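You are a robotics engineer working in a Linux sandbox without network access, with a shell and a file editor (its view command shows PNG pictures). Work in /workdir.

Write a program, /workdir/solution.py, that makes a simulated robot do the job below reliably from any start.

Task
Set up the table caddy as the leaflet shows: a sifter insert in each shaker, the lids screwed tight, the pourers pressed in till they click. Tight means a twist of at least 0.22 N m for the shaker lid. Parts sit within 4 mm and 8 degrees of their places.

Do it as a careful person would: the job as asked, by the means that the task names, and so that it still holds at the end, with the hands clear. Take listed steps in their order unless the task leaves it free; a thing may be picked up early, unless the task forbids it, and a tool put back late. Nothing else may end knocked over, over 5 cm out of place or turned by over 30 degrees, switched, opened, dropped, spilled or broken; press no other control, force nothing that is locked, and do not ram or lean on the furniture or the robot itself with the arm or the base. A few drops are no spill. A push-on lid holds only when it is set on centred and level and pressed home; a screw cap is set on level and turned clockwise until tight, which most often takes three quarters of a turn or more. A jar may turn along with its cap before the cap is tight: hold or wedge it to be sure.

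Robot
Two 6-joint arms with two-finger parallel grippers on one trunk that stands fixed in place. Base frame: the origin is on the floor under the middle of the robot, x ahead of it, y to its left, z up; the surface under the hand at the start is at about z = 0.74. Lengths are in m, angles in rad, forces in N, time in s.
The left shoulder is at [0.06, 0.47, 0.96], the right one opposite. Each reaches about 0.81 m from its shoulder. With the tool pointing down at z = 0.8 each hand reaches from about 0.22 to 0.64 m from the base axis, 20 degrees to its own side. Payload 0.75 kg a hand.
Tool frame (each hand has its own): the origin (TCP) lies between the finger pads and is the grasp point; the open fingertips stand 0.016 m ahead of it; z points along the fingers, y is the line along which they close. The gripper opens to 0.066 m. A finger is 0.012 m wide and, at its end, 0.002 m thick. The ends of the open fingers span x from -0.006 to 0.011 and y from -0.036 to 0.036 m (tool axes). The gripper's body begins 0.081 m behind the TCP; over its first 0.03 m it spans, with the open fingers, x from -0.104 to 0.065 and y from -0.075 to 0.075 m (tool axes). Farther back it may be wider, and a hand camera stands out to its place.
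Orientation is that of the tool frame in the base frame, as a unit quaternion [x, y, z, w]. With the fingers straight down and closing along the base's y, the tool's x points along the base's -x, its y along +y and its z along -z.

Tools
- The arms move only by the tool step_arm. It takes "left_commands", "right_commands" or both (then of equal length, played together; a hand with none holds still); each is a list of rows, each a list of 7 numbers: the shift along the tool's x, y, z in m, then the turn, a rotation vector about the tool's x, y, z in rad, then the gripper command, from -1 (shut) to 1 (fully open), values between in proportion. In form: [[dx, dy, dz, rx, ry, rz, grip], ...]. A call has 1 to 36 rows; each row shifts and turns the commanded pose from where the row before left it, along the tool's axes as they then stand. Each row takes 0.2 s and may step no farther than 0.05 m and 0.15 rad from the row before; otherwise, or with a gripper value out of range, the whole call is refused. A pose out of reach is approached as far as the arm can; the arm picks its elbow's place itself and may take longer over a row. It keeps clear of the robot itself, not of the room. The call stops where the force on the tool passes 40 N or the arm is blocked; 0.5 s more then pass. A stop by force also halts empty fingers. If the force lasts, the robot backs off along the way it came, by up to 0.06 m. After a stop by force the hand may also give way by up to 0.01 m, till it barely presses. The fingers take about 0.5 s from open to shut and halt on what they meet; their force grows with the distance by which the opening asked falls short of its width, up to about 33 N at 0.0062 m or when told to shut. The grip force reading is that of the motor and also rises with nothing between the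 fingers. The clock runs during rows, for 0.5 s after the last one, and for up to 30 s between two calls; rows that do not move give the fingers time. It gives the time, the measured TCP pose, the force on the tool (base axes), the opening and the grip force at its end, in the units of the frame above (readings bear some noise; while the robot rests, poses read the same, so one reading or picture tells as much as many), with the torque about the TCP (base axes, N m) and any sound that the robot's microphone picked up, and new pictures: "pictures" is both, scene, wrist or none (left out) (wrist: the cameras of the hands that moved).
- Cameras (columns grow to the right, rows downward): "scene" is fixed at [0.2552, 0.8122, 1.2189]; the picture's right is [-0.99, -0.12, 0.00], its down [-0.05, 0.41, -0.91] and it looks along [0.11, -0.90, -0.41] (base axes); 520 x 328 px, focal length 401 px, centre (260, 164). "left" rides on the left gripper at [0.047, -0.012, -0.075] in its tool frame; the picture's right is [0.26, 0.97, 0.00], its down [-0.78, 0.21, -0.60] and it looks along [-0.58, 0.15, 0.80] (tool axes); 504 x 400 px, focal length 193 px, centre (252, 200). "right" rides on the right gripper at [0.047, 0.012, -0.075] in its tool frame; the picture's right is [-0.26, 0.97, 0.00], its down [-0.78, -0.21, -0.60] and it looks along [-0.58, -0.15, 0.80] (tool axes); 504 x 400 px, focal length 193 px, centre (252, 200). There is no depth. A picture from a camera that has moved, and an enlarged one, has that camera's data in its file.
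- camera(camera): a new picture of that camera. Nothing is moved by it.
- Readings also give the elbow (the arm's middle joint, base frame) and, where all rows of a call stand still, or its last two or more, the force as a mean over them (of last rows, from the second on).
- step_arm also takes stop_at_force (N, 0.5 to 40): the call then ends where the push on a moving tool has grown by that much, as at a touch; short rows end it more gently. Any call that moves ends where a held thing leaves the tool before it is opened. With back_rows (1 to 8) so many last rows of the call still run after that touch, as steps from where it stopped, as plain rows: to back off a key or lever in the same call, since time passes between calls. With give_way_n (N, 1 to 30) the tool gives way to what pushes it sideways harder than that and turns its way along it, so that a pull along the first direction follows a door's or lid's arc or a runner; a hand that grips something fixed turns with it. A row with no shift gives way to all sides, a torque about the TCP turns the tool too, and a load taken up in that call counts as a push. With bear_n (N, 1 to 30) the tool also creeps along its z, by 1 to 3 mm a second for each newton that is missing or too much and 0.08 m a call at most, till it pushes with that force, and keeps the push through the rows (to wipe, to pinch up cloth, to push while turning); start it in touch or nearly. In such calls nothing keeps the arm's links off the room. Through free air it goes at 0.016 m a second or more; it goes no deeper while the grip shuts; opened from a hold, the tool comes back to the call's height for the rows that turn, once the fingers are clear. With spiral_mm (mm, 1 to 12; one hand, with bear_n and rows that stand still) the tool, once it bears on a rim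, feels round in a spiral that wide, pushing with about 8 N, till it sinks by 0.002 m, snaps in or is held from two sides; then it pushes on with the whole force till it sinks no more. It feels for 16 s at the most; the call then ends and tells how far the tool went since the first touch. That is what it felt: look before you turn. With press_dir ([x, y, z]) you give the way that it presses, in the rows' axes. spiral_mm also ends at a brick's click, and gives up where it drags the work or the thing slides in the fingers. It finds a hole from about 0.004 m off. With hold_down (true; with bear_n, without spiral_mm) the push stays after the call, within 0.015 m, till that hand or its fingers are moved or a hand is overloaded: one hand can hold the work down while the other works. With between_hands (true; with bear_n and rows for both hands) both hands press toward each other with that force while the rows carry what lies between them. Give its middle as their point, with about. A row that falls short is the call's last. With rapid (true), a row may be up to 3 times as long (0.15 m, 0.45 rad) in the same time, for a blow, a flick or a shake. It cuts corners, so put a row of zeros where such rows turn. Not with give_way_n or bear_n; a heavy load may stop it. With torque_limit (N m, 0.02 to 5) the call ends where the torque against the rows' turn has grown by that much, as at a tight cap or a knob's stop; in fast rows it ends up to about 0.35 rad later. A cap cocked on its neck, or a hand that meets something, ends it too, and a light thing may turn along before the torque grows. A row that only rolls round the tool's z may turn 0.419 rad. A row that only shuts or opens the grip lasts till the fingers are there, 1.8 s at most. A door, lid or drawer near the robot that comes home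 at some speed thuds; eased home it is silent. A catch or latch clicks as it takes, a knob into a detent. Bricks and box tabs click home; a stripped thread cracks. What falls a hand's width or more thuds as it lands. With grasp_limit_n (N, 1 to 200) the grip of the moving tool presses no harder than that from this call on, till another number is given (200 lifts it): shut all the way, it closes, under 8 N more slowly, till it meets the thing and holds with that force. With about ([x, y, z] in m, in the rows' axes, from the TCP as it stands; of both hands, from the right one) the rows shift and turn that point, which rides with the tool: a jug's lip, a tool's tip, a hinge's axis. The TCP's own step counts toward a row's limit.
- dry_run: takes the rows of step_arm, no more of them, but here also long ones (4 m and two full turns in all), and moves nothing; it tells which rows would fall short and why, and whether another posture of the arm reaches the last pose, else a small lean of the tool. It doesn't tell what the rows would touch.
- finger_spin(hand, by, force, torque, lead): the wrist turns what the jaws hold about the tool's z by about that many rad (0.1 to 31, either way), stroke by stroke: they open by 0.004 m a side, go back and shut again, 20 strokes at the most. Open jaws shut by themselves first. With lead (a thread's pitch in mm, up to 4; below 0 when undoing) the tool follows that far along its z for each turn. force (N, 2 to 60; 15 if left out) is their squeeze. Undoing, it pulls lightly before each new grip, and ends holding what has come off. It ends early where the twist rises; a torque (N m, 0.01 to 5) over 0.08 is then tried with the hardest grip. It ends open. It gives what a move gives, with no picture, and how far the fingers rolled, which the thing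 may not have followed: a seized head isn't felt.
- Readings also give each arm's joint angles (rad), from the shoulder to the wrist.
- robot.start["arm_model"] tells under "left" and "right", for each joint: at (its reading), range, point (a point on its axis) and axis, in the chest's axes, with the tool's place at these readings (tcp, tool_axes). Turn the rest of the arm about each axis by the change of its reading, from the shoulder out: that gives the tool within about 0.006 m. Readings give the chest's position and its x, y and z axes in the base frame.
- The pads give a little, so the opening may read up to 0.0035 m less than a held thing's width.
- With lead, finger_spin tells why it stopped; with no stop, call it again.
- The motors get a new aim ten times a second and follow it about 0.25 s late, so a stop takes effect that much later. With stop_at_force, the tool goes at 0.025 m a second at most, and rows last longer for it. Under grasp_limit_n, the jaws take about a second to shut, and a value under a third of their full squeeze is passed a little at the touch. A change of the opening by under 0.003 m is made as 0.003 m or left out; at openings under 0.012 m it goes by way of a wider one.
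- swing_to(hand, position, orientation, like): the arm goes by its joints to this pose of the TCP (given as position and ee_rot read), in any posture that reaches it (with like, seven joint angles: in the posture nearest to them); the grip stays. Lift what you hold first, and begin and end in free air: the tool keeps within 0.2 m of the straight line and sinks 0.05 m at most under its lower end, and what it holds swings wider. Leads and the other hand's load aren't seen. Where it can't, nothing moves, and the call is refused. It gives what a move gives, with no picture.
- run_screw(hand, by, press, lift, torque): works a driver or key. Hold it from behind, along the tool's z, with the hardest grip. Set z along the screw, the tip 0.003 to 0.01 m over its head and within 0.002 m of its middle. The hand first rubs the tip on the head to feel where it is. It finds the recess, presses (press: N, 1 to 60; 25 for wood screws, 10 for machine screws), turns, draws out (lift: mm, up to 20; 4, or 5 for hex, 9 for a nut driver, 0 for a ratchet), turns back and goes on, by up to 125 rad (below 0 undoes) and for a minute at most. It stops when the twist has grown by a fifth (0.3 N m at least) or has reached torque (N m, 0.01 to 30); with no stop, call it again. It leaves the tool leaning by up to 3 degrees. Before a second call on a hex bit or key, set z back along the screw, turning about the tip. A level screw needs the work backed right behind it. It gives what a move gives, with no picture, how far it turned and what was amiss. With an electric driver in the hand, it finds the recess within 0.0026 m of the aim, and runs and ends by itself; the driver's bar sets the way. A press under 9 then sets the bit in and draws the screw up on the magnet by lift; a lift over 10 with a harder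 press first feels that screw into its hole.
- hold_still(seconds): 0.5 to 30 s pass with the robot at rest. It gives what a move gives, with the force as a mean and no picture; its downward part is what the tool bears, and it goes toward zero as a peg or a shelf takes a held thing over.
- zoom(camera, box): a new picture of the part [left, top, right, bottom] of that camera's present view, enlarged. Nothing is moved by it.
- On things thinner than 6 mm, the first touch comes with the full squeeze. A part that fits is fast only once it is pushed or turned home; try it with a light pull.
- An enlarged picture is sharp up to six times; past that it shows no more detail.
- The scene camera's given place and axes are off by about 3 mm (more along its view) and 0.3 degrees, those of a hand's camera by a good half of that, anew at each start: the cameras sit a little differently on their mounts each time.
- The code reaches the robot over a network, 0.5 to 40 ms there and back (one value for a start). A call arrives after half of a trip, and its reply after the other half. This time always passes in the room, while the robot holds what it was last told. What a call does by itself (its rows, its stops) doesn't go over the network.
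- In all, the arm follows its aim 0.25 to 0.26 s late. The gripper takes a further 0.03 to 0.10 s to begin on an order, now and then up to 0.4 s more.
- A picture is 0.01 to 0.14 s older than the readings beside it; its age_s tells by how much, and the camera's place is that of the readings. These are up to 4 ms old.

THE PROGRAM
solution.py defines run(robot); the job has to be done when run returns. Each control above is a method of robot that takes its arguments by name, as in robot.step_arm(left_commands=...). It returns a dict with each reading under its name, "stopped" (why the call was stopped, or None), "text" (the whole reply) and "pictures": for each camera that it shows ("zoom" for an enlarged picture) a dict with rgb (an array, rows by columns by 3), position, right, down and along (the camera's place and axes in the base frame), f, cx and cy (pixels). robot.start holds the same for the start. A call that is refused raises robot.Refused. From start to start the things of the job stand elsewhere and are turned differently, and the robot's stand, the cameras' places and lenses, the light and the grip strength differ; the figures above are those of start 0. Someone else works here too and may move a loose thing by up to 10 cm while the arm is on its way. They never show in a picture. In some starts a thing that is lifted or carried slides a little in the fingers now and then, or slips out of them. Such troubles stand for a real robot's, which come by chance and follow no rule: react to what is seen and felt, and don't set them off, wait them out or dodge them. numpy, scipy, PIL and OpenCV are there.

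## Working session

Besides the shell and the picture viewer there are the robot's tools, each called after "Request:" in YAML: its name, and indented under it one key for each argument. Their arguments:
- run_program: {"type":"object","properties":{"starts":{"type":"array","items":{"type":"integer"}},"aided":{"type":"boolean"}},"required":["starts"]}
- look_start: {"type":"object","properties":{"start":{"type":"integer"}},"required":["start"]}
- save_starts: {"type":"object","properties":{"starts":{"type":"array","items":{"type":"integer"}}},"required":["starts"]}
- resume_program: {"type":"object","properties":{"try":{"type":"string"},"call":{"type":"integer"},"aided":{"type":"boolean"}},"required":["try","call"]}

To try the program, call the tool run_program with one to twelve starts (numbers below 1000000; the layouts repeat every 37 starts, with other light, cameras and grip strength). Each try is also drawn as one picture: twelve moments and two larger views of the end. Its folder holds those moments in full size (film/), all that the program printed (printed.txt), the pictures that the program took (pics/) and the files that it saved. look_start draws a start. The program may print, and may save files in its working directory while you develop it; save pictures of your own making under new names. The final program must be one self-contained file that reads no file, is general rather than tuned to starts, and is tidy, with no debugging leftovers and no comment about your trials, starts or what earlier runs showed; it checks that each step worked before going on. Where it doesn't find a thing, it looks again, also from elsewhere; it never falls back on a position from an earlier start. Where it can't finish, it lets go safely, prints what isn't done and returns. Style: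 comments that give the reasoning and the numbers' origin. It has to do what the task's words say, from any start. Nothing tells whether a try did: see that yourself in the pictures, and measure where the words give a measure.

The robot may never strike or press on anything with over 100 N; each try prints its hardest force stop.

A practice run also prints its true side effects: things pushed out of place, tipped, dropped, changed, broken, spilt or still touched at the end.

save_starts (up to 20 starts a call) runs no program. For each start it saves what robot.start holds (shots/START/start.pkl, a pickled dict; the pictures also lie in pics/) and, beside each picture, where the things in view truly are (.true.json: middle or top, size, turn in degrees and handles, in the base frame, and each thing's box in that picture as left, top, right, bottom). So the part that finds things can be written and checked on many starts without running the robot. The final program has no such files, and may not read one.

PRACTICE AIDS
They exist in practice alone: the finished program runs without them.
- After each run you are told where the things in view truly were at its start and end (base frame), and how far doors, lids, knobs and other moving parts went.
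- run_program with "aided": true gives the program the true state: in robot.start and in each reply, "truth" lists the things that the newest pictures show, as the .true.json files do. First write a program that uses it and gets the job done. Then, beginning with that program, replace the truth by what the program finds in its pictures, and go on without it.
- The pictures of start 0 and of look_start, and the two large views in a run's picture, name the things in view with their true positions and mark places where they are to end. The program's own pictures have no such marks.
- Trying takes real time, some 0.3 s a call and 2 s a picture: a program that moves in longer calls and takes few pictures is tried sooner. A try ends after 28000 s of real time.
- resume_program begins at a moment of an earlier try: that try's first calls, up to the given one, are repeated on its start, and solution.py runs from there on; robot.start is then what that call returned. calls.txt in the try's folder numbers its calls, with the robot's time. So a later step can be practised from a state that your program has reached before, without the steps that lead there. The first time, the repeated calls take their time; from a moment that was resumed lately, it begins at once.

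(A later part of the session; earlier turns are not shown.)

```bash
cd /workdir && cat src/70_*.py
```

```text
# ---------------------------------------------------------------- the job
# Where each hand looks from: x, y counted outward, z, then its yaw, lean and the lean's heading.
# All of them are 0.1 m or more above the tallest part, and show each spot from several sides.
SURVEY = [(0.46, 0.30, 1.03, -1.4, 0, 0), (0.44, 0.12, 0.99, -0.7, 0.2, 0.8), (0.33, 0.16, 1.05, 0, 0, 0),
          (0.27, 0.28, 1.0, 0, 0.5, 0), (0.33, 0.45, 1.0, -1.0, 0.5, -1.0), (0.45, 0.46, 1.0, -1.7, 0.4, -1.7),
          (0.55, 0.46, 1.0, -0.9, 0.5, -0.9), (0.52, 0.48, 1.02, 0, 0.3, 0), (0.56, 0.29, 1.0, 0, 0.45, 0),
          (0.48, 0.13, 1.0, 0, 0.4, 0), (0.52, 0.22, 1.0, 0.9, 0.45, 0.9), (0.36, 0.12, 1.0, 1.0, 0.5, 1.0),
          (0.33, 0.05, 0.98, 0.4, 0.4, 0.3), (0.42, 0.10, 0.99, 1.3, 0.25, 1.5), (0.47, 0.08, 0.98, 2.5, 0.45, 0.5),
          (0.63, 0.31, 1.0, 2.8, 0.3, 0.2)]
PARKING = (0.25, 0.48, 1.08)
# N m. Brisk strokes end at SNUG; a slow push then has to reach the 0.22 asked for, with a margin.
SNUG, TIGHT = 0.2, 0.26
THREAD_PITCH, THREAD_LENGTH = 0.003, 0.006  # a lid takes two turns
TAPS = np.array([0, 1, -1, 2, -2, 0.5, -0.5, 3, -3]) * 0.0012  # the slot is 1.5 mm wider than the card
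# Where a part is tried that does not go in. A picture is least sure along its line of sight, x here.
RETRIES = np.array([(0, 0, 0), (1, 0, 0), (-1, 0, 0), (0, 1, 0), (0, -1, 0)]) * 0.003
POURER_PLAY = 0.004  # a loose pourer stands this far above its place
SQUASHED = 0.018  # shut on a pourer's collar alone, the gap reads 0.0155 to 0.017


class Mishap(Exception):
    """Something was not as planned. What has been learnt is in the world, to plan anew from."""


class Job:
    def __init__(self, robot):
        self.arms = [Arm(robot, name) for name in ("left", "right")]
        self.world, self.surveys, self.looked_again = None, 0, False
        self.lost = self.trouble = None  # a part to search for, and what last went wrong
        self.bumps, self.bumped = 0, False  # stops by force, and whether one is still to be looked into
        self.slides = 0  # tries that are left for bringing the caddy within easy reach

    # -------- moving through free air

    def move(self, arm, goal):
        arm.fix_aim()
        self.feel_hold(arm)
        way = [(goal, 1.0)]
        if self.world:
            body = hand_points(max(arm.opening, arm.gap))
            if arm.load:
                body = np.vstack([body, apply(inv(arm.hold), arm.load.kind.body)])
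            way = route(arm, self.world.heights(arm.load), arm.goal, goal, body)
        note("way", len(way), [s for _, s in way])  #D
        for T, speed in way:
            arm.travel(T, speed)
            self.feel_hold(arm)

    def feel_hold(self, arm):
        """A part that slides down between the pads is caught by its neck, and then hangs lower."""
        kind = arm.load and arm.load.kind
        if kind in NECKS and not grips(kind, arm.width, arm.gap):
            z, neck = NECKS[kind]
            if grips(None, neck, arm.gap):
                arm.hold = shifted(arm.hold, UP * (z - apply(arm.hold, UP * PAD)[2]))
            arm.width = arm.gap + 0.001
            raise Mishap(f"the {kind.name} has slid in the fingers")

    def park(self, arm):
        T = side_pose(arm, *PARKING)
        if norm(between(arm.goal, T)) > 0.05:
            self.move(arm, T)

    def go(self, arm, goal):
        self.park(next(other for other in self.arms if other is not arm))
        self.move(arm, goal)

    # -------- finding things

    def wide_look(self, arm, T):
        """The whole picture, and its upper quarters enlarged: the fingers fill the lower ones."""
        arm.opening = FULL_GAP
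        self.go(arm, T)
        arm.rest()
        return [arm.look(), arm.look((0, 0, 0.5, 0.5)), arm.look((0.5, 0, 1, 0.5))]

    def survey(self):
        """The board lies to the right of the robot's middle, so the outer poses are shifted that way.
        Each new survey turns the hands a little, to see what the last one could not."""
        turn, views = (0, -0.35, 0.35)[self.surveys % 3], []
        self.surveys += 1
        for arm, (x, y, z, yaw, *lean) in itertools.product(self.arms, SURVEY):
            T = side_pose(arm, x, y + 0.03 * arm.side * (y > 0.2), z, yaw + turn, *lean)
            if not turn or np.isfinite(strain(arm, T)):
                views += self.wide_look(arm, T)
        return views

    def look_round(self, target, radius, **wishes):
        """Three close views of a place."""
        views = []
        for arm, T in viewpoints(self.arms, self.world.heights(), target, 3, 0.17 + 0.5 * radius, **wishes):
            arm.opening = FULL_GAP
            self.go(arm, T)
            arm.rest()
            views.append(arm.look_at(target, radius))
        if not views:
            raise Mishap("no hand gets to see the place")
        return views

    def get_to_know(self):
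        for arm in self.arms:
            arm.errors = np.zeros_like(arm.errors)
        views = self.survey()
        found = calibrate(views[::3], self.arms)
        if found is None:
            raise Mishap("the caddy is not to be seen")
        for view in views:
            view.T = view.true_pose()
        world = World(found[1], found[0])
        world.tray, world.leaflet = find_tray(views[::3], world), find_leaflet(views[::3], world)
        if world.tray is None:
            raise Mishap("the tray is not to be seen")
        self.world = world
        self.complete(views)

    def look_closer(self, sightings):
        """Looks at places from three sides, while their parts are lacking. Returns the views."""
        views = []
        for match, kind, middle in sightings:
            if kind in self.world.lacking:
                note("faint", kind.name, match, middle)  #D
                closer = self.look_round(middle, 0.08)
                find_parts(closer, self.world, middle, 0.035)
                views += closer
        return views

    def complete(self, views):
        """Finds the parts that are lacking in a survey."""
        world = self.world
        known, world.doubts = list(world.parts), []
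        views = views + self.look_closer(find_parts(views, world)[:6])
        find_parts(views, world, share=0.8)  # the likeliest place will do now; the hand looks before it grips
        world.holders += [(p.kind, p.pose) for p in world.of(*HOLDERS)
                          if p not in known and p.pose[2, 2] > 0.99 and past_edge(world.tray, TRAY_SIZE, p.middle) < 0]
        note("found", len(world.parts), [k.name for k in world.lacking])  #D

    def search(self, part):
        """For a part that does not show where it was. It may be there after all; else it is
        first sought nearby, as it may have fallen, or have been moved by 0.1 m."""
        world, kind = self.world, part.kind
        world.parts.remove(part)
        known, middle = list(world.parts), np.r_[part.middle[:2], BOARD_Z + 0.02]
        world.doubts = [level(ring(0.14) + middle[:2], BOARD_Z + kind.height)]
        views = [view for arm, T in viewpoints(self.arms, world.heights(), middle + UP * kind.height, 4)
                 for view in self.wide_look(arm, T)]
        world.doubts = []
        match, T = locate_part(world, part, nearest_views(views, part.middle))
        note("still", kind.name, match)  #D
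        if match > 0.9 * kind.sure and not part.trusted:
            part.pose, part.trusted = T, True
            world.parts.append(part)
            return
        # Some places show in one view only, so that even a good match may lie at the wrong depth.
        self.look_closer([f for f in find_parts(views, world, middle, 0.16, np.inf) if f[1] is kind][:3])
        if kind in world.lacking and not self.has_dropped_in(part):
            self.complete(self.survey())
        for found in world.of(kind):
            if found not in known:
                note("REFOUND", found.kind.name, found.middle, found.middle - part.middle, found.pose[2, 2])  #D
                if norm(found.middle - part.middle) < 0.01:
                    found.trusted, found.failed = True, part.failed

    def has_dropped_in(self, part):
        """Whether a part that got away over an open seat sits in that seat. If so, it is known again."""
        world, kind = self.world, part.kind
        seat = next((s for seats in world.steps for s in seats if s.kind is kind and s.open
                     and norm((s.mouth - part.pose)[:2, 3]) < 0.02), None)
        if seat is None:
            return False
        twin = Part(kind, seat.pose)
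        if kind is POURER:
            twin.pose = flat_pose(*seat.pose[:2, 3], heading(part.pose[:, 0]), seat.pose[2, 3] + POURER_PLAY)
        twin.seat = seat
        world.parts.append(twin)
        try:
            views = self.look_round(twin.middle, kind.radius + 0.02)
        finally:
            world.parts.remove(twin)
        if kind is POURER:
            match, turn = spout_turn(world, twin, views)
            twin.pose = twin.pose @ pose(R=rot_z(turn))
        else:
            match, error = seating_error(world, twin, views)
            twin.done = sits_well(error)
            twin.pose = twin.pose if twin.done else displaced(twin, error)
        note("DROPPED", kind.name, match, twin.done)  #D
        if match > kind.sure:
            world.parts.append(twin)
        return twin in world.parts

    # -------- close looks

    def close_look(self, arm, part):
        arm.rest()
        return [arm.look_at(part.middle, part.kind.radius + 0.012)]

    def close_looks(self, arm, part):
        """The card stands edge-on to the hand that grips it, so it is also seen from either side."""
        here, views = arm.goal, []
        if part.kind is CARD:
            poses = here @ pose([[0, 0.08, 0], [0, -0.08, 0]])
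            for T in poses[np.isfinite(effort(arm, self.world.heights(), poses, arm.opening))]:
                self.move(arm, T)
                views += self.close_look(arm, part)
            self.move(arm, here)
        return views + self.close_look(arm, part)

    def confirm(self, part, views, far=0.0075):
        """Measures a part anew from close by."""
        before = part.pose
        if part.kind is POURER and before[2, 2] > 0.99:  # it may point another way altogether
            turn = spout_turn(self.world, part, views, 2)[1]
            part.pose = before @ pose(R=rot_z(turn * (abs(turn) > 0.3)))
        match, T = locate_part(self.world, part, views, 0.0025 if part.seat else far)
        note("confirm", part.kind.name, match, between(part.pose, T) * DEG)  #D
        if match > 0.6 * part.kind.sure:
            self.world.holders = [(kind, T if H is before else H) for kind, H in self.world.holders]
            part.pose = T
        elif not part.trusted:
            self.lost = part
            raise Mishap(f"the {part.kind.name} has moved")

    def check_hold(self, arm):
        """Measures how the part lies in the fingers. Returns whether it has slid or pivoted."""
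        part, before = arm.load, arm.hold
        arm.rest()
        if arm.gap < NO_GAP:
            raise Mishap(f"the {part.kind.name} has slipped out")
        view = arm.look_at(apply(arm.load_pose, part.kind.middle), part.kind.radius + 0.012)
        match, hold = locate_held(arm, view)
        note("held", match, between(inv(arm.hold), inv(hold)) * DEG, arm.gap)  #D
        if match > 0.7 * part.kind.sure:
            arm.hold = hold
        part.pose = arm.load_pose
        change = between(before, arm.hold)
        return norm(change[:3]) > 0.005 or norm(change[3:]) > 0.12

    def sight(self, arm, T):
        """Measures the caddy anew. Returns a pose that rides on it, as it lies for this arm."""
        world, local = self.world, inv(self.world.caddy) @ T
        arm.rest()
        views = [arm.look()]
        match, caddy = locate_caddy(world, views, T[:3, 3])
        note("caddy", match, between(T, caddy @ local) * DEG)  #D
        if match < 0.4:
            match, caddy = max((match + 0.1, caddy), find_caddy(world, views, T[:3, 3]), key=lambda f: f[0])
            note("caddy wide", match, between(T, caddy @ local) * DEG)  #D
        if match < 0.35:
            return T
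        world.move_caddy(caddy)
        if norm((caddy @ local - T)[:3, 3]) > 0.02:
            self.slides = 3
            raise Mishap("the caddy has moved")
        return caddy @ local

    def inspect(self, arm, part, doubtful=False):
        """Checks that a part sits in its place. One picture may be off by as much as the task
        allows, so a doubt is settled from three more sides. Returns its pose if it sits badly."""
        seen = copy.copy(part)
        seen.pose = self.sight(arm, part.pose)
        match, error = seating_error(self.world, seen, self.close_looks(arm, part))
        note("SEATED", part.kind.name, part.seat.name, match, error * DEG)  #D
        if doubtful or match < 0.8 * part.kind.sure or norm(error[:3]) > 0.005 or norm(error[3:]) > 0.12:
            match, error = seating_error(self.world, part, self.look_round(part.middle, part.kind.radius + 0.02))
            note("AGAIN", match, error * DEG)  #D
            if match < 0.5 * part.kind.sure:
                self.lost = part
                raise Mishap(f"the {part.kind.name} is not in its place")
            if not sits_well(error):
                return displaced(part, error)
        return None

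    # -------- taking and putting

    def reach(self, arm, T, width):
        """The last stretch to a grasp, slowly; then the fingers shut. Returns the miss, in tool axes."""
        arm.engaged, arm.width = True, width
        arm.line(backed(T, 0.012), step=0.008)
        arm.trim()
        for _ in range(2):
            arm.line(T, step=0.005)
            miss = between(np.eye(4), inv(T) @ arm.pose)
            note("at", miss * DEG)  #D
            if norm(miss[:3]) < 0.0045:
                break
            arm.trim()
            arm.line(backed(T, 0.012), step=0.008)
        else:
            raise Mishap("the hand does not get to its grasp")
        arm.grip(0)
        arm.rest()
        note("grip", arm.gap, width, between(T, arm.pose) * DEG)  #D
        return miss

    def lift(self, arm):
        arm.line(shifted(arm.goal, UP * LIFT), step=0.007)
        arm.engaged = False

    def let_go(self, arm):
        """The hand first stops pushing, so that it does not spring against the part as it opens."""
        arm.load = None
        arm.line(arm.pose)
        arm.grip(max(opening_for(arm.width), arm.opening))
        self.draw_back(arm)

    def draw_back(self, arm):
        T, arm.engaged = arm.goal, False
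        arm.line(backed(T, 0.015), step=0.008)
        arm.line(backed(T, STAND_OFF), step=0.02)

    def aim_at(self, leg, views, far):
        """The tool's pose for a grasp, by close looks at the part."""
        part = leg.part
        self.confirm(part, views, far)
        T, heights = part.pose @ leg.taking, self.world.heights(part, *(part.seat.under if part.seat else []))
< truncated lines 316-393 >
            cost = effort(arm, heights, poses @ arm.hold, opening_for(arm.width), (0, 0.03, STAND_OFF))
            cost += 5 * norm(poses[:, :3, 3] - part.middle) + shunned(poses @ arm.hold, part.failed)
            if np.isfinite(cost).any():
                return self.set_down(arm, poses[cost.argmin()])
        self.set_down(arm, arm.taken_at @ inv(arm.hold), True)

    def ease_in(self, arm, seat, mouth):
        """Returns the mouth as it was felt if the part has gone in, else None."""
        inside, dip, past, upright = EASING[seat.kind][2:]
        way, deep = np.sign(inside), seat.depth - POURER_PLAY * (seat.kind is POURER)

        def at(share, slide, rise, aside=0.0):
            return shifted(tipped(seat, arm, share, slide, rise, mouth), mouth[:3, 1] * aside) @ arm.hold

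        def offset():
            return (arm.load_pose - mouth)[:3, 3]

        def dips(*poses):
            arm.line(*poses, step=0.004)
            note(" dip", between(arm.goal, arm.pose) * DEG, offset() @ mouth[:3, 1] * 1e3)  #D
            return arm.pose[2, 3] - arm.goal[2, 3] < 0.003

        arm.engaged = True
        arm.line(at(1, -inside, 0.006), step=0.006)
        arm.trim()
        if arm.pose[2, 3] - arm.goal[2, 3] > 0.008:  # something holds the hand up, and would be dragged along
            return None
        if seat.kind is CARD:  # its slot is too narrow to be sure of, so the corner taps for it
            miss = 0.0
            for aside in TAPS:
                free, felt = dips(at(1, -inside, -dip / 2, aside - miss)), offset() @ mouth[:3, 1]
                if free and dips(at(1, -inside, -dip, aside - miss)):
                    break
                arm.line(at(1, -inside, 0.005, aside - miss), step=0.006)
                miss += (felt - aside) / 2
            else:
                return None
            mouth = shifted(mouth, mouth[:3, 1] * (offset() @ mouth[:3, 1]))
        else:
            dips(at(1, -inside, -dip))
        arm.line(at(1, way * (past + 0.0008), -dip), step=0.002)
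        arm.line(at(0, way * past, -upright), step=0.003)
        note(" up", offset() * 1e3)  #D
        # The wall has shown where the mouth is; the part goes down with a little play from it.
        side = low_side(seat, arm) * way
        mouth = shifted(mouth, offset() * [1, 1, 0] - side * past * 0.6)
        for depth in sorted({min(deep, 0.011), deep}):  # a part that is caught is not forced
            T = shifted(mouth, -UP * depth)
            arm.line(T @ arm.hold, step=0.004)
            note(" in", offset() * 1e3, arm.reply[arm.name + "_ft_force"])  #D
            if -offset()[2] < depth - 0.0035 and seat.kind is not CARD:
                # A turn to and fro frees it, and a pull towards the wall draws its far side off the rim.
                arm.line(*(shifted(T, side * past * abs(k)) @ pose(R=rot_z(0.06 * k)) @ arm.hold for k in (1, -1, 0)), step=0.004)
                note(" wiggle", offset() * 1e3)  #D
            # A pourer has to be nearly down: it jumps out if it is pressed while cocked.
            if -offset()[2] < depth * (0.9 if seat.kind is POURER else 0.75) - 0.003:
                return None
        return mouth

    def click_home(self, arm, T):
        """A pourer snaps in at about 14 N. Returns whether it has."""
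        for force in (4, 10, 16, 22, 28):
            clicked = arm.clicks
            try:
                arm.press(T, force)
            except Stopped:
                break
            note(" press", force, between(T, arm.pose) * DEG, arm.reply.get("heard"))  #D
            if clicked:
                break
        return arm.clicks > 0

    def put_in(self, arm, seat, goal):
        part, turn = arm.load, inv(seat.pose) @ goal
        for attempt, retry in enumerate(RETRIES):
            hover = tipped(seat, arm, rise=0.022, mouth=seat.mouth @ turn) @ arm.hold
            if attempt:
                self.lift(arm)
                arm.line(hover, step=0.008)
            else:
                self.go(arm, hover)
            arm.trim()
            if self.check_hold(arm) and not self.has_room(arm, [seat.pose @ turn, tipped(seat, arm) @ turn], *seat.under):
                raise Mishap(f"the {part.kind.name} has slid in the fingers")
            arm.clicks = 0
            mouth = self.sight(arm, seat.mouth @ turn)
            ahead = heading((mouth - arm.pose @ arm.mount)[:2, 3])
            mouth = self.ease_in(arm, seat, shifted(mouth, rot_z(ahead) @ (retry * ([2.5, 0, 0] if part.kind is CARD else 1))))
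            if mouth is not None:
                break
        else:
            seat.failed.append(seat.pose @ turn @ arm.hold)
            raise Mishap(f"the {part.kind.name} does not go in")
        # A pourer that only waits here is still turned wrongly, and stays loose.
        part.done = part.kind is not POURER or bool(
            turn[0, 0] > 0.99 and self.click_home(arm, shifted(mouth, -UP * seat.depth) @ arm.hold))
        part.pose, part.seat = shifted(seat.pose @ turn, UP * POURER_PLAY * (not part.done)), seat
        self.let_go(arm)
        astray = None if part.kind is POURER else self.inspect(arm, part)
        if astray is not None:
            part.pose, part.done = astray, False
            raise Mishap(f"the {part.kind.name} sits badly")

    def tighten(self, lid):
        """Stroke by stroke; the square pocket keeps the shaker from turning along."""
        arm, holds = twist_plan(self.world, self.arms, lid)
        if arm is None:
            raise Mishap("no hand can turn the lid")
        stroke, push = np.arange(1, 2 * len(holds) - 1) * np.pi / 24, np.arange(1, 13) * np.pi / 96
        note("twist", arm.name, stroke[-1], holds[0, 2, 2])  #D

        def sunk(more):
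            return min(THREAD_PITCH * (lid.turned + more) / (2 * np.pi), THREAD_LENGTH)

        def at(angle, more=0.0):
            return pose(top[:3, 3] - UP * sunk(more), rot_z(-angle) @ top[:3, :3]) @ holds[0]

        arm.opening = LID_OPENING
        self.go(arm, backed(lid.pose @ holds[0], STAND_OFF))
        top = shifted(self.sight(arm, lid.pose), UP * sunk(0))
        arm.engaged, arm.width = True, GRASPS[LID].width[0]
        arm.line(backed(at(0), 0.02), step=0.015)
        arm.trim()
        arm.line(at(0), step=0.006)
        snug, snugs = False, 0
        while True:
            arm.trim()
            arm.grip(0)
            if not grips(LID, arm.width, arm.gap):
                raise Mishap("the fingers missed the lid")
            held = arm.pose
            stopped = arm.twist([at(a, a) for a in (push if snug else stroke)], TIGHT if snug else SNUG)
            angle = wrap(heading(at(0)[:, 1]) - heading(arm.pose[:, 1]) - 1) + 1
            drift = norm(((arm.pose - held) @ inv(holds[0]))[:2, 3])
            lid.pose = shifted(lid.pose, UP * (sunk(0) - sunk(angle)))
            lid.turned += angle
            note(" stroke", angle, lid.turned, snug, stopped, arm.gap, drift * 1e3, between(at(angle), arm.pose) * DEG, arm.reply[arm.name + "_torque"][2])  #D
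            if drift > 0.012:
                raise Mishap("the lid drags the hand aside")
            arm.grip(LID_OPENING)
            # Weak fingers may slip before the slow push is felt; brisk strokes overshoot, and so do as well.
            snugs += stopped
            if (snug and stopped) or snugs > 3 or lid.turned > 7 * np.pi:
                break
            snug = stopped
            arm.line(*[at(a) for a in np.linspace(angle, 0, int(abs(angle) / 0.125) + 2)])
        self.draw_back(arm)
        note("TIGHT", lid.turned, snugs)  #D
        lid.pose, lid.finished = shifted(lid.pose, UP * (sunk(0) - THREAD_LENGTH)), True
        doubtful = not 3 * np.pi < lid.turned < 6 * np.pi
        astray = self.inspect(arm, lid, doubtful)
        if doubtful and astray is not None:
            lid.pose, lid.done, lid.finished = astray, False, False
            lid.seat.failed.append(lid.pose @ holds[0])
            raise Mishap("the lid has not taken the thread")

    def point(self, pourer):
        """A pourer rolls by some degrees on its way in, and can still be turned once it has clicked.
        Its spout is measured best from the front or from above."""
        world, place = self.world, pourer.seat.pose
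        match, turn = spout_turn(world, pourer, self.look_round(pourer.middle, 0.045, front=pourer.pose[:3, 0]))
        if match < 0.6 * POURER.sure and not pourer.trusted:
            self.lost = pourer
            raise Mishap("the pourer is not in its place")
        pourer.pose = pourer.pose @ pose(R=rot_z(turn))
        miss = wrap(heading(place[:, 0]) - heading(pourer.pose[:, 0]))
        angle = np.clip(miss, -0.6, 0.6)
        arm, run = spout_plan(world, self.arms, pourer, angle)
        note("POINT", pourer.seat.name, match, np.degrees(miss), arm and arm.name)  #D
        # Of the task's 8 degrees, 3 are aimed for; 6 do where it is hard to turn.
        pourer.finished = abs(miss) < (0.105 if arm is None or pourer.strokes > 1 else 0.052)
        if pourer.finished:
            return
        if arm is None:
            raise Mishap("no hand can turn the pourer")
        pourer.strokes += 1
        arm.opening = opening_for(GRASPS[POURER].width[0])
        self.go(arm, backed(run[0], STAND_OFF))
        run = self.sight(arm, run[0]) @ inv(run[0]) @ run
        self.reach(arm, run[0], GRASPS[POURER].width[0])
        if not grips(POURER, arm.width, arm.gap):
            raise Mishap("the fingers missed the pourer")
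        arm.line(*run[1:], step=0.004)
        pourer.pose = pourer.pose @ pose(R=rot_z(angle))
        self.let_go(arm)

    def slide_caddy(self, due):
        plan = slide_plan(self.world, self.arms, due)
        if plan is None:
            return
        shift, strays, arm, T, width = plan
        note("SLIDE", arm.name, shift, T[:3, 3])  #D
        arm.opening = opening_for(width)
        self.go(arm, backed(T, STAND_OFF))
        T = self.sight(arm, T)
        self.reach(arm, T, width)
        if not grips(None, width, arm.gap):
            raise Mishap("the fingers missed the caddy's wall")
        hold, self.world.strayed = inv(self.world.caddy) @ arm.pose, strays
        goal = arm.pose[:3, 3] + shift
        for _ in range(3):  # the soft arm lags behind its aim
            miss = (goal - arm.pose[:3, 3]) * [1, 1, 0]
            if norm(miss) > 0.003:
                arm.line(shifted(arm.goal, miss), step=0.004)
                self.world.move_caddy(arm.pose @ inv(hold))
                note(" slid", (goal - arm.pose[:3, 3]) * 1e3, arm.reply[arm.name + "_ft_force"])  #D
        self.let_go(arm)
        self.sight(arm, self.world.caddy)

    # -------- the whole

    def recover(self):
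        """Frees the hands, and finds what has been lost."""
        for arm in self.arms:
            if arm.load:
                arm.grip(0)
                arm.load.pose = arm.load_pose
                # A bottle that slips while it is lifted stands again, and the fingers close on its neck.
                if arm.gap < NO_GAP or (arm.engaged and not grips(arm.load.kind, arm.width, arm.gap)):
                    self.lost, arm.load = arm.load, None
            if arm.engaged:
                arm.engaged = False
                if arm.load:
                    self.lift(arm)
                else:
                    self.let_go(arm)
            if arm.load:
                self.set_aside(arm)
        if self.bumped and self.world:  # the caddy may not be where it is thought to be
            self.bumped, middle = False, self.world.caddy[:3, 3]
            for arm, T in viewpoints(self.arms, self.world.heights(), middle + UP * 0.1, 1):
                arm.opening = FULL_GAP
                self.go(arm, T)
                self.sight(arm, self.world.caddy)
        if self.lost:
            part, self.lost = self.lost, None
            self.search(part)

    def advance(self, seats):
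        """One move towards finishing these seats. Returns whether there was one."""
        world, seats = self.world, [s for s in seats if len(s.failed) < 4 and self.bumps < 8]  # more tries would only do harm
        loose = [s.occupant for s in seats if s.filled and not s.finished]
        if loose:
            (self.tighten if loose[0].kind is LID else self.point)(loose[0])
            return True
        empty = [s for s in seats if not s.filled and (s.below is None or s.below.filled)]
        if empty and self.slides:
            self.slides -= 1
            self.slide_caddy(empty)
            self.slides = 0
        leg = Planner(world, self.arms).next_leg([(p, s) for s in empty for p in world.of(s.kind) if not p.done])
        if leg is None:
            if empty and not self.looked_again:  # a part may be lacking, or things may stand otherwise than known
                views, self.looked_again = self.survey(), True
                world.parts = [p for p in world.parts if world.on_caddy(p.pose) or p.kind not in [s.kind for s in empty]]
                self.complete(views)
                return True
            return False
        note("LEG", leg.part.kind.name, leg.arm.name, leg.cost, leg.width, apply(leg.hold, UP * PAD)[2], np.arctan2(-leg.hold[2, 0], -leg.hold[2, 2]), leg.part.middle, leg.seat and leg.seat.name, leg.goal[:3, 3])  #D
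        self.fetch(leg)
        if leg.seat:
            self.put_in(leg.arm, leg.seat, leg.goal)
        else:
            self.set_down(leg.arm, leg.goal)
        return True

    def persist(self, times, action, *args):
        """Repeats an action while it has more to do or goes wrong, so many times at most."""
        for _ in range(times):
            try:
                self.recover()
                checkpoint(self)  #D
                if not action(*args):
                    return
            except Exception as trouble:  # a mishap, a stop, or a fit that breaks down on a poor picture
                note("TROUBLE", str(trouble))  #D
                isinstance(trouble, (Mishap, Stopped)) or (note("EXC", traceback.format_exc()), print("EXC", repr(trouble)))  #D
                self.trouble = str(trouble)
                if "force on the tool" in self.trouble:
                    self.bumps, self.bumped = self.bumps + 1, True

    def work(self):
        if self.world is None:
            self.persist(3, self.get_to_know)
        for seats in self.world.steps if self.world else []:
            self.looked_again, self.slides = False, 3
            self.persist(6 * len(seats) + 8, self.advance, seats)
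        for arm in self.arms:
            self.persist(3, self.park, arm)
        if self.world is None:
            print(f"Nothing is done: {self.trouble}.")
            return
        left = [s.name if s.below is None else f"{s.kind.name} of the {s.name}"
                for seats in self.world.steps for s in seats if not s.finished]
        print("Not done: " + ", ".join(left) + "." if left else "The caddy is set up.")


def run(robot):
    Job(robot).work()
```

```bash
cd /workdir && sed -n 308,398p src/70_job.py; cat src/61_watching.py
```

```text
        arm.line(backed(T, 0.015), step=0.008)
        arm.line(backed(T, STAND_OFF), step=0.02)

    def aim_at(self, leg, views, far):
        """The tool's pose for a grasp, by close looks at the part."""
        part = leg.part
        self.confirm(part, views, far)
        T, heights = part.pose @ leg.taking, self.world.heights(part, *(part.seat.under if part.seat else []))
        room = effort(leg.arm, heights, T[None], leg.arm.opening, (0, 0.02, 0.045))
        if not np.isfinite(room) or norm(between(leg.arm.goal, T)[3:]) > 0.4:
            raise Mishap(f"the {part.kind.name} needs another grasp")
        return T

    def fetch(self, leg):
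        arm, part = leg.arm, leg.part
        arm.opening = leg.opening
        part.failed.append(part.pose @ leg.taking)  # until it is known to have worked
        self.go(arm, backed(part.pose @ leg.taking, STAND_OFF))
        views = self.close_looks(arm, part)
        arm.line(backed(self.aim_at(leg, views, 0.0075), 0.03), step=0.015)
        arm.engaged, arm.width = True, leg.width
        arm.trim()
        T = self.aim_at(leg, views + self.close_look(arm, part), 0.0025)
        # A fingertip's corner that gets below a pourer's collar also pinches its holder, and would lift the
        # tray. That is the likelier the more the hand leans; it shows in the gap, as steel does not squash.
        housed = part.kind is POURER and not part.seat and part.pose[2, 2] > 0.99
        rise = UP * 0.004 * max(-T[2, 0], 0) * housed
        miss = self.reach(arm, shifted(T, rise), leg.width)
        for _ in range(2 * housed):
            if arm.gap > SQUASHED:
                arm.grip(leg.opening)
                rise += UP * 0.0015
                miss = self.reach(arm, shifted(T, rise), leg.width)
        if not grips(part.kind, leg.width, arm.gap):
            if arm.gap < NO_GAP or len(part.failed) > 1:
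                self.lost = part
            raise Mishap(f"the fingers missed the {part.kind.name}")
        # The pads centre the part and square it; the rest of the hand's miss stays in the hold.
        arm.load, arm.taken_at = part, shifted(T, rise)
        arm.hold = shifted(leg.hold, rise) @ nudged(np.eye(4), miss * [1, 0, 1, 0, 1, 0])
        part.seat, part.done, part.finished, part.trusted = None, False, False, False
        part.turned, part.strokes, part.failed = 0.0, 0, []
        self.lift(arm)

    def set_down(self, arm, goal, anyhow=False):
        part = arm.load
        pocket = self.world.on_caddy(goal) and goal[2, 3] < CADDY_Z - 0.01
        sunk = pocket or part.kind in HOLDERS
        self.go(arm, shifted(goal, UP * (0.025 + 0.02 * sunk)) @ arm.hold)
        arm.trim()
        if not anyhow and self.check_hold(arm) and not self.has_room(arm, [goal]):
            raise Mishap(f"the {part.kind.name} has slid in the fingers")
        if self.world.on_caddy(goal):
            goal = self.sight(arm, goal)
        arm.engaged = True
        arm.line(shifted(goal, UP * (0.008 + 0.018 * sunk)) @ arm.hold, step=0.008)
        arm.trim()
        try:
            arm.line(shifted(goal, -UP * 0.002) @ arm.hold, step=0.004)
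        except Stopped:
            pass  # it has landed early
        note("down", between(goal, arm.load_pose) * DEG)  #D
        if pocket and not anyhow and (arm.load_pose - goal)[2, 3] > 0.008:
            part.failed.append(goal @ arm.hold)
            raise Mishap(f"the {part.kind.name} has landed on a pocket's rim")
        part.pose = shifted(goal, (arm.load_pose - goal)[:3, 3] * [1, 1, 0])
        if 0.75 < goal[2, 2] < 0.9 and not anyhow:  # it rocks back about its lowest point
            low = min(apply(part.pose, part.kind.hull), key=lambda p: p[2])
            part.pose = pose(low, rot(unit(np.cross(goal[:3, 2], UP)) * np.arccos(goal[2, 2]))) @ pose(-low) @ part.pose
        self.let_go(arm)
        self.confirm(part, self.close_looks(arm, part))

    def has_room(self, arm, poses, *without):
        heights = self.world.heights(arm.load, *without)
        return np.isfinite(effort(arm, heights, np.array(poses) @ arm.hold, opening_for(arm.width))).all()

    def set_aside(self, arm):
        """Frees a hand: with the part upright, or else tilted as it is held, or else back where it was."""
        part = arm.load
        heights = self.world.heights(part)
        held = arm.load_pose[:3, :3]
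        for stance in (None, [R @ held for R in turned(2 * np.pi, 12)]):
            poses = put_downs(self.world, heights, part.kind, stance)
            if stance is None:
                count = round(2 * np.pi / part.kind.period) if part.kind.period else 12
                poses = np.vstack([poses @ pose(R=R) for R in turned(2 * np.pi, count)])
            cost = effort(arm, heights, poses @ arm.hold, opening_for(arm.width), (0, 0.03, STAND_OFF))
            cost += 5 * norm(poses[:, :3, 3] - part.middle) + shunned(poses @ arm.hold, part.failed)
            if np.isfinite(cost).any():
                return self.set_down(arm, poses[cost.argmin()])
        self.set_down(arm, arm.taken_at @ inv(arm.hold), True)
# ---------------------------------------------------------------- close looks at known things

def without_nearer(view, parts, middle=None):
    """A copy of a view less the parts that stand nearer than a place, or less all of them."""
    view = view.copy()
    limit = np.inf if middle is None else norm(middle - view.eye) - 1e-4
    hide([view], [s for p in parts if norm(p.middle - view.eye) < limit for s in p.solids])
    return view


def evidence(members, moves, straddle):
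    """Shape.evidence for each move, summed over the members (shape, pose, view)."""
    return np.hstack([sum(np.array(shape.evidence(view, np.float32(some @ T), straddle)) for shape, T, view in members)
                      for some in np.array_split(moves, len(moves) // 600 + 1)])


def agreement(members, moves, straddle):
    """From 0 to 1 for each move: how well the members show after it."""
    good, seen = evidence(members, moves, straddle)
    return good / (seen + 0.02)


def locate(members, middle, search, sigma):
    """Tries a grid of shifts and turns as wide as `search`, then fits. Returns the match and the move."""
    twists = grid(*(span(far, step) for far, step in zip(search, [0.0025] * 3 + [0.05] * 3)))
    moves = pose(middle + twists[:, :3], Rotation.from_rotvec(twists[:, 3:]).as_matrix()) @ pose(-middle)
    scores = agreement(members, moves, 0.003) / (1 + 0.025 * norm(twists / sigma) ** 2)
    move = fit_edges(members, middle, sigma, x=twists[scores.argmax()])
    return agreement(members, move[None], 0.002)[0], move


def locate_part(world, part, views, far=0.0075):
    """A part that rests on something, within `far` of where it is thought to be. Returns the match and its pose."""
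    if not views:
        return 0.0, part.pose
    views = [without_nearer(v, world.parts, part.middle) for v in views]
    turns, tilt = bool(part.kind.period) or part.pose[2, 2] < 0.99, tilt_play(part.kind, part.pose)
    match, move = locate([(part.shape, part.pose, v) for v in views], part.middle,
                         [far, far, 0, *tilt * (part.kind is CARD), 0.15 * turns],
                         [0.004, 0.004, 0.0005 if part.kind is CARD else 0.001, *tilt, 0.08 if turns else FIXED])
    return match, move @ part.pose


def locate_held(arm, view):
    """The pads fix a part across the fingers, but it may slide and pivot between them. That is rare,
    and edges behind it can mislead, so the farther it would have gone, the better it has to match.
    Returns the match and the tool's pose in the part's frame."""
    kind, T = arm.load.kind, inv(arm.hold)
    shape = HELD.get(kind, kind.shape)
    if kind is POURER and arm.width > 0.02:  # its rubber collar gives
        shape = shape.squeezed(T[1, :3], min(arm.gap / arm.width, 0.97))
    pads = pose(UP * PAD, rot_y(np.arctan2(T[0, 2], T[2, 2])))  # with z along the part
    view, T = view.copy(), inv(pads) @ T
    view.T = inv(arm.pose @ pads) @ view.T
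    # A bottle is heavy enough to swing far, and may spin if held by its round neck.
    pivot, spin = (0.9, np.pi / 4 * (arm.width < 0.04)) if kind in BOTTLES else (0.15, 0)
    twists = grid(span(0.01, 0.002), [0], np.arange(-10, 7) * 0.002, [0], span(pivot, 0.05), span(spin, 0.16))
    if kind is CARD:  # seen edge-on, a millimetre across it would pass for a centimetre along it
        twists = np.zeros((1, 6))
    moves = pose(twists[:, :3], rot_y(twists[:, 4]) @ rot_z(twists[:, 5]))
    unusual = np.log1p(norm(twists / [0.0025, 1, 0.0025, 1, 0.05, 0.08]) ** 2)
    good, seen = evidence([(shape, T, view)], moves, 0.002)
    match = good / (np.maximum(seen, seen[unusual.argmin()]) + 0.02)  # showing less is no merit
    usual = match[unusual < 1.4].max()
    plain = match > (max(0.52, 1.6 * usual) if kind in BOTTLES else max(0.45, 2 * usual))
    k = np.where(plain | (unusual < 2.5), match - 0.05 * unusual, -1).argmax()
    slid = unusual[k] > 1.4
    T = moves[k] @ T if slid else T
    T = fit_edges([(shape, T, view)], np.zeros(3),
                  [0.0015, 0.001, 0.0015, 0.012, 0.04 if slid else 0.015, 0.05 if kind is POURER or spin * slid else 0.012]) @ T
    return agreement([(shape, T, view)], np.eye(4)[None], 0.002)[0], inv(pads @ T)


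def locate_caddy(world, views, middle):
    """The caddy with all that sits in it. Returns the match and its pose as these views have it;
    its height and tilt take up what error the arm still has in this posture."""
    members = [(CADDY, world.caddy, without_nearer(v, world.parts)) for v in views]
    members += [(p.shape, p.pose, without_nearer(v, world.parts, p.middle)) for v in views for p in world.parts if p.done]
    match, move = locate(members, middle, [0.005, 0.005, 0, 0, 0, 0.05], [0.004, 0.004, 0.0012, 0.006, 0.006, 0.03])
    return match, move @ world.caddy


def find_caddy(world, views, middle):
    """For a caddy that may have slid by 0.1 m and turned. Returns the match and its pose.
    A shift by one pocket looks much alike, so the best few places are compared with its parts in it."""
    last = world.caddy
    tries = grid(span(0.11, 0.005), span(0.11, 0.005), span(0.4, 0.05))
    poses = pose(last[:3, 3] + tries * [1, 1, 0], rot_z(tries[:, 2] + heading(last[:, 0])))
    scores, found = CADDY.match(views, poses, 0.005), []
    for _ in range(3):
        k = scores.argmax()
        model = copy.copy(world)
        model.parts = [copy.copy(p) for p in world.parts]
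        model.move_caddy(poses[k])
        found.append(locate_caddy(model, views, middle))
        scores[norm(tries - tries[k]) < 0.06] = 0
    return max(found, key=lambda f: f[0])


def seating_error(world, part, views):
    """The match of a part in its seat, and the twist from where it belongs to where it is."""
    members = [(part.shape, part.pose, without_nearer(v, world.parts, part.middle)) for v in views]
    sigma = [0.002, 0.002, 0.004, 0.08, 0.08, 0.08 if part.kind.period else FIXED]
    match, move = locate(members, part.middle, [0, 0, 0.005, 0, 0, 0], sigma)
    if match < part.kind.sure and len(views) > 1:  # it may stand on the rim; one view cannot tell aside from higher
        match, move = max((match, move), locate(members, part.middle, [0.01] * 3 + [0] * 3, sigma), key=lambda f: f[0])
    return match, between(pose(part.middle), move @ pose(part.middle))


def sits_well(error):
    """Within the task's 4 mm and 8 degrees."""
    return bool(norm(error[:3]) < 0.004 and norm(error[3:]) < 0.14)


def displaced(part, error):
    return nudged(pose(part.middle), error) @ pose(-part.middle) @ part.pose


def spout_turn(world, pourer, views, margin=1.0):
    """The match of a standing pourer, and how far it is turned from where it is thought to be.
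    A millimetre at its tip makes 7 degrees, and two views differ by as much in place; so the collar
    is placed in each view by itself, before they all vote on the spout. A wide turn has to show
    better than a small one by this factor."""
    def placed(view):
        shifts = grid(span(0.006, 0.001), span(0.006, 0.001)) @ view.T[:3, :2].T
        scores = agreement([(COLLAR, pourer.pose, view)], pose(shifts), 0.001) / (1 + 0.025 * norm(shifts / 0.004) ** 2)
        return COLLAR.fit([view], shifted(pourer.pose, shifts[scores.argmax()]), [0.002] * 3 + [FIXED] * 3, (0.001, 0.001))

    views, turns = [without_nearer(v, world.parts, pourer.middle) for v in views], span(np.pi, 0.03)
    poses = [placed(v) @ pose(R=rot_z(turns)) for v in views]
    good, seen = sum(np.array(SPOUT.evidence(v, np.float32(T), 0.0007)) for v, T in zip(views, poses))
    k = (good / (seen + 0.02) * np.where(abs(turns) < 0.15, margin, 1)).argmax()
    fits = [POURER.seated.fit([v], T[k], [0.001] * 3 + [FIXED, FIXED, 0.1], (0.001, 0.001)) for v, T in zip(views, poses)]
    match, more = np.median([(agreement([(POURER.seated, fit, v)], np.eye(4)[None], 0.002)[0], between(T[k], fit)[5])
                             for v, T, fit in zip(views, poses, fits)], 0)
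    note("votes", np.degrees(turns[k]), np.degrees([turns[k] + between(T[k], f)[5] for T, f in zip(poses, fits)]), (good / (seen + 0.02))[k])  #D
    return match, turns[k] + more
```

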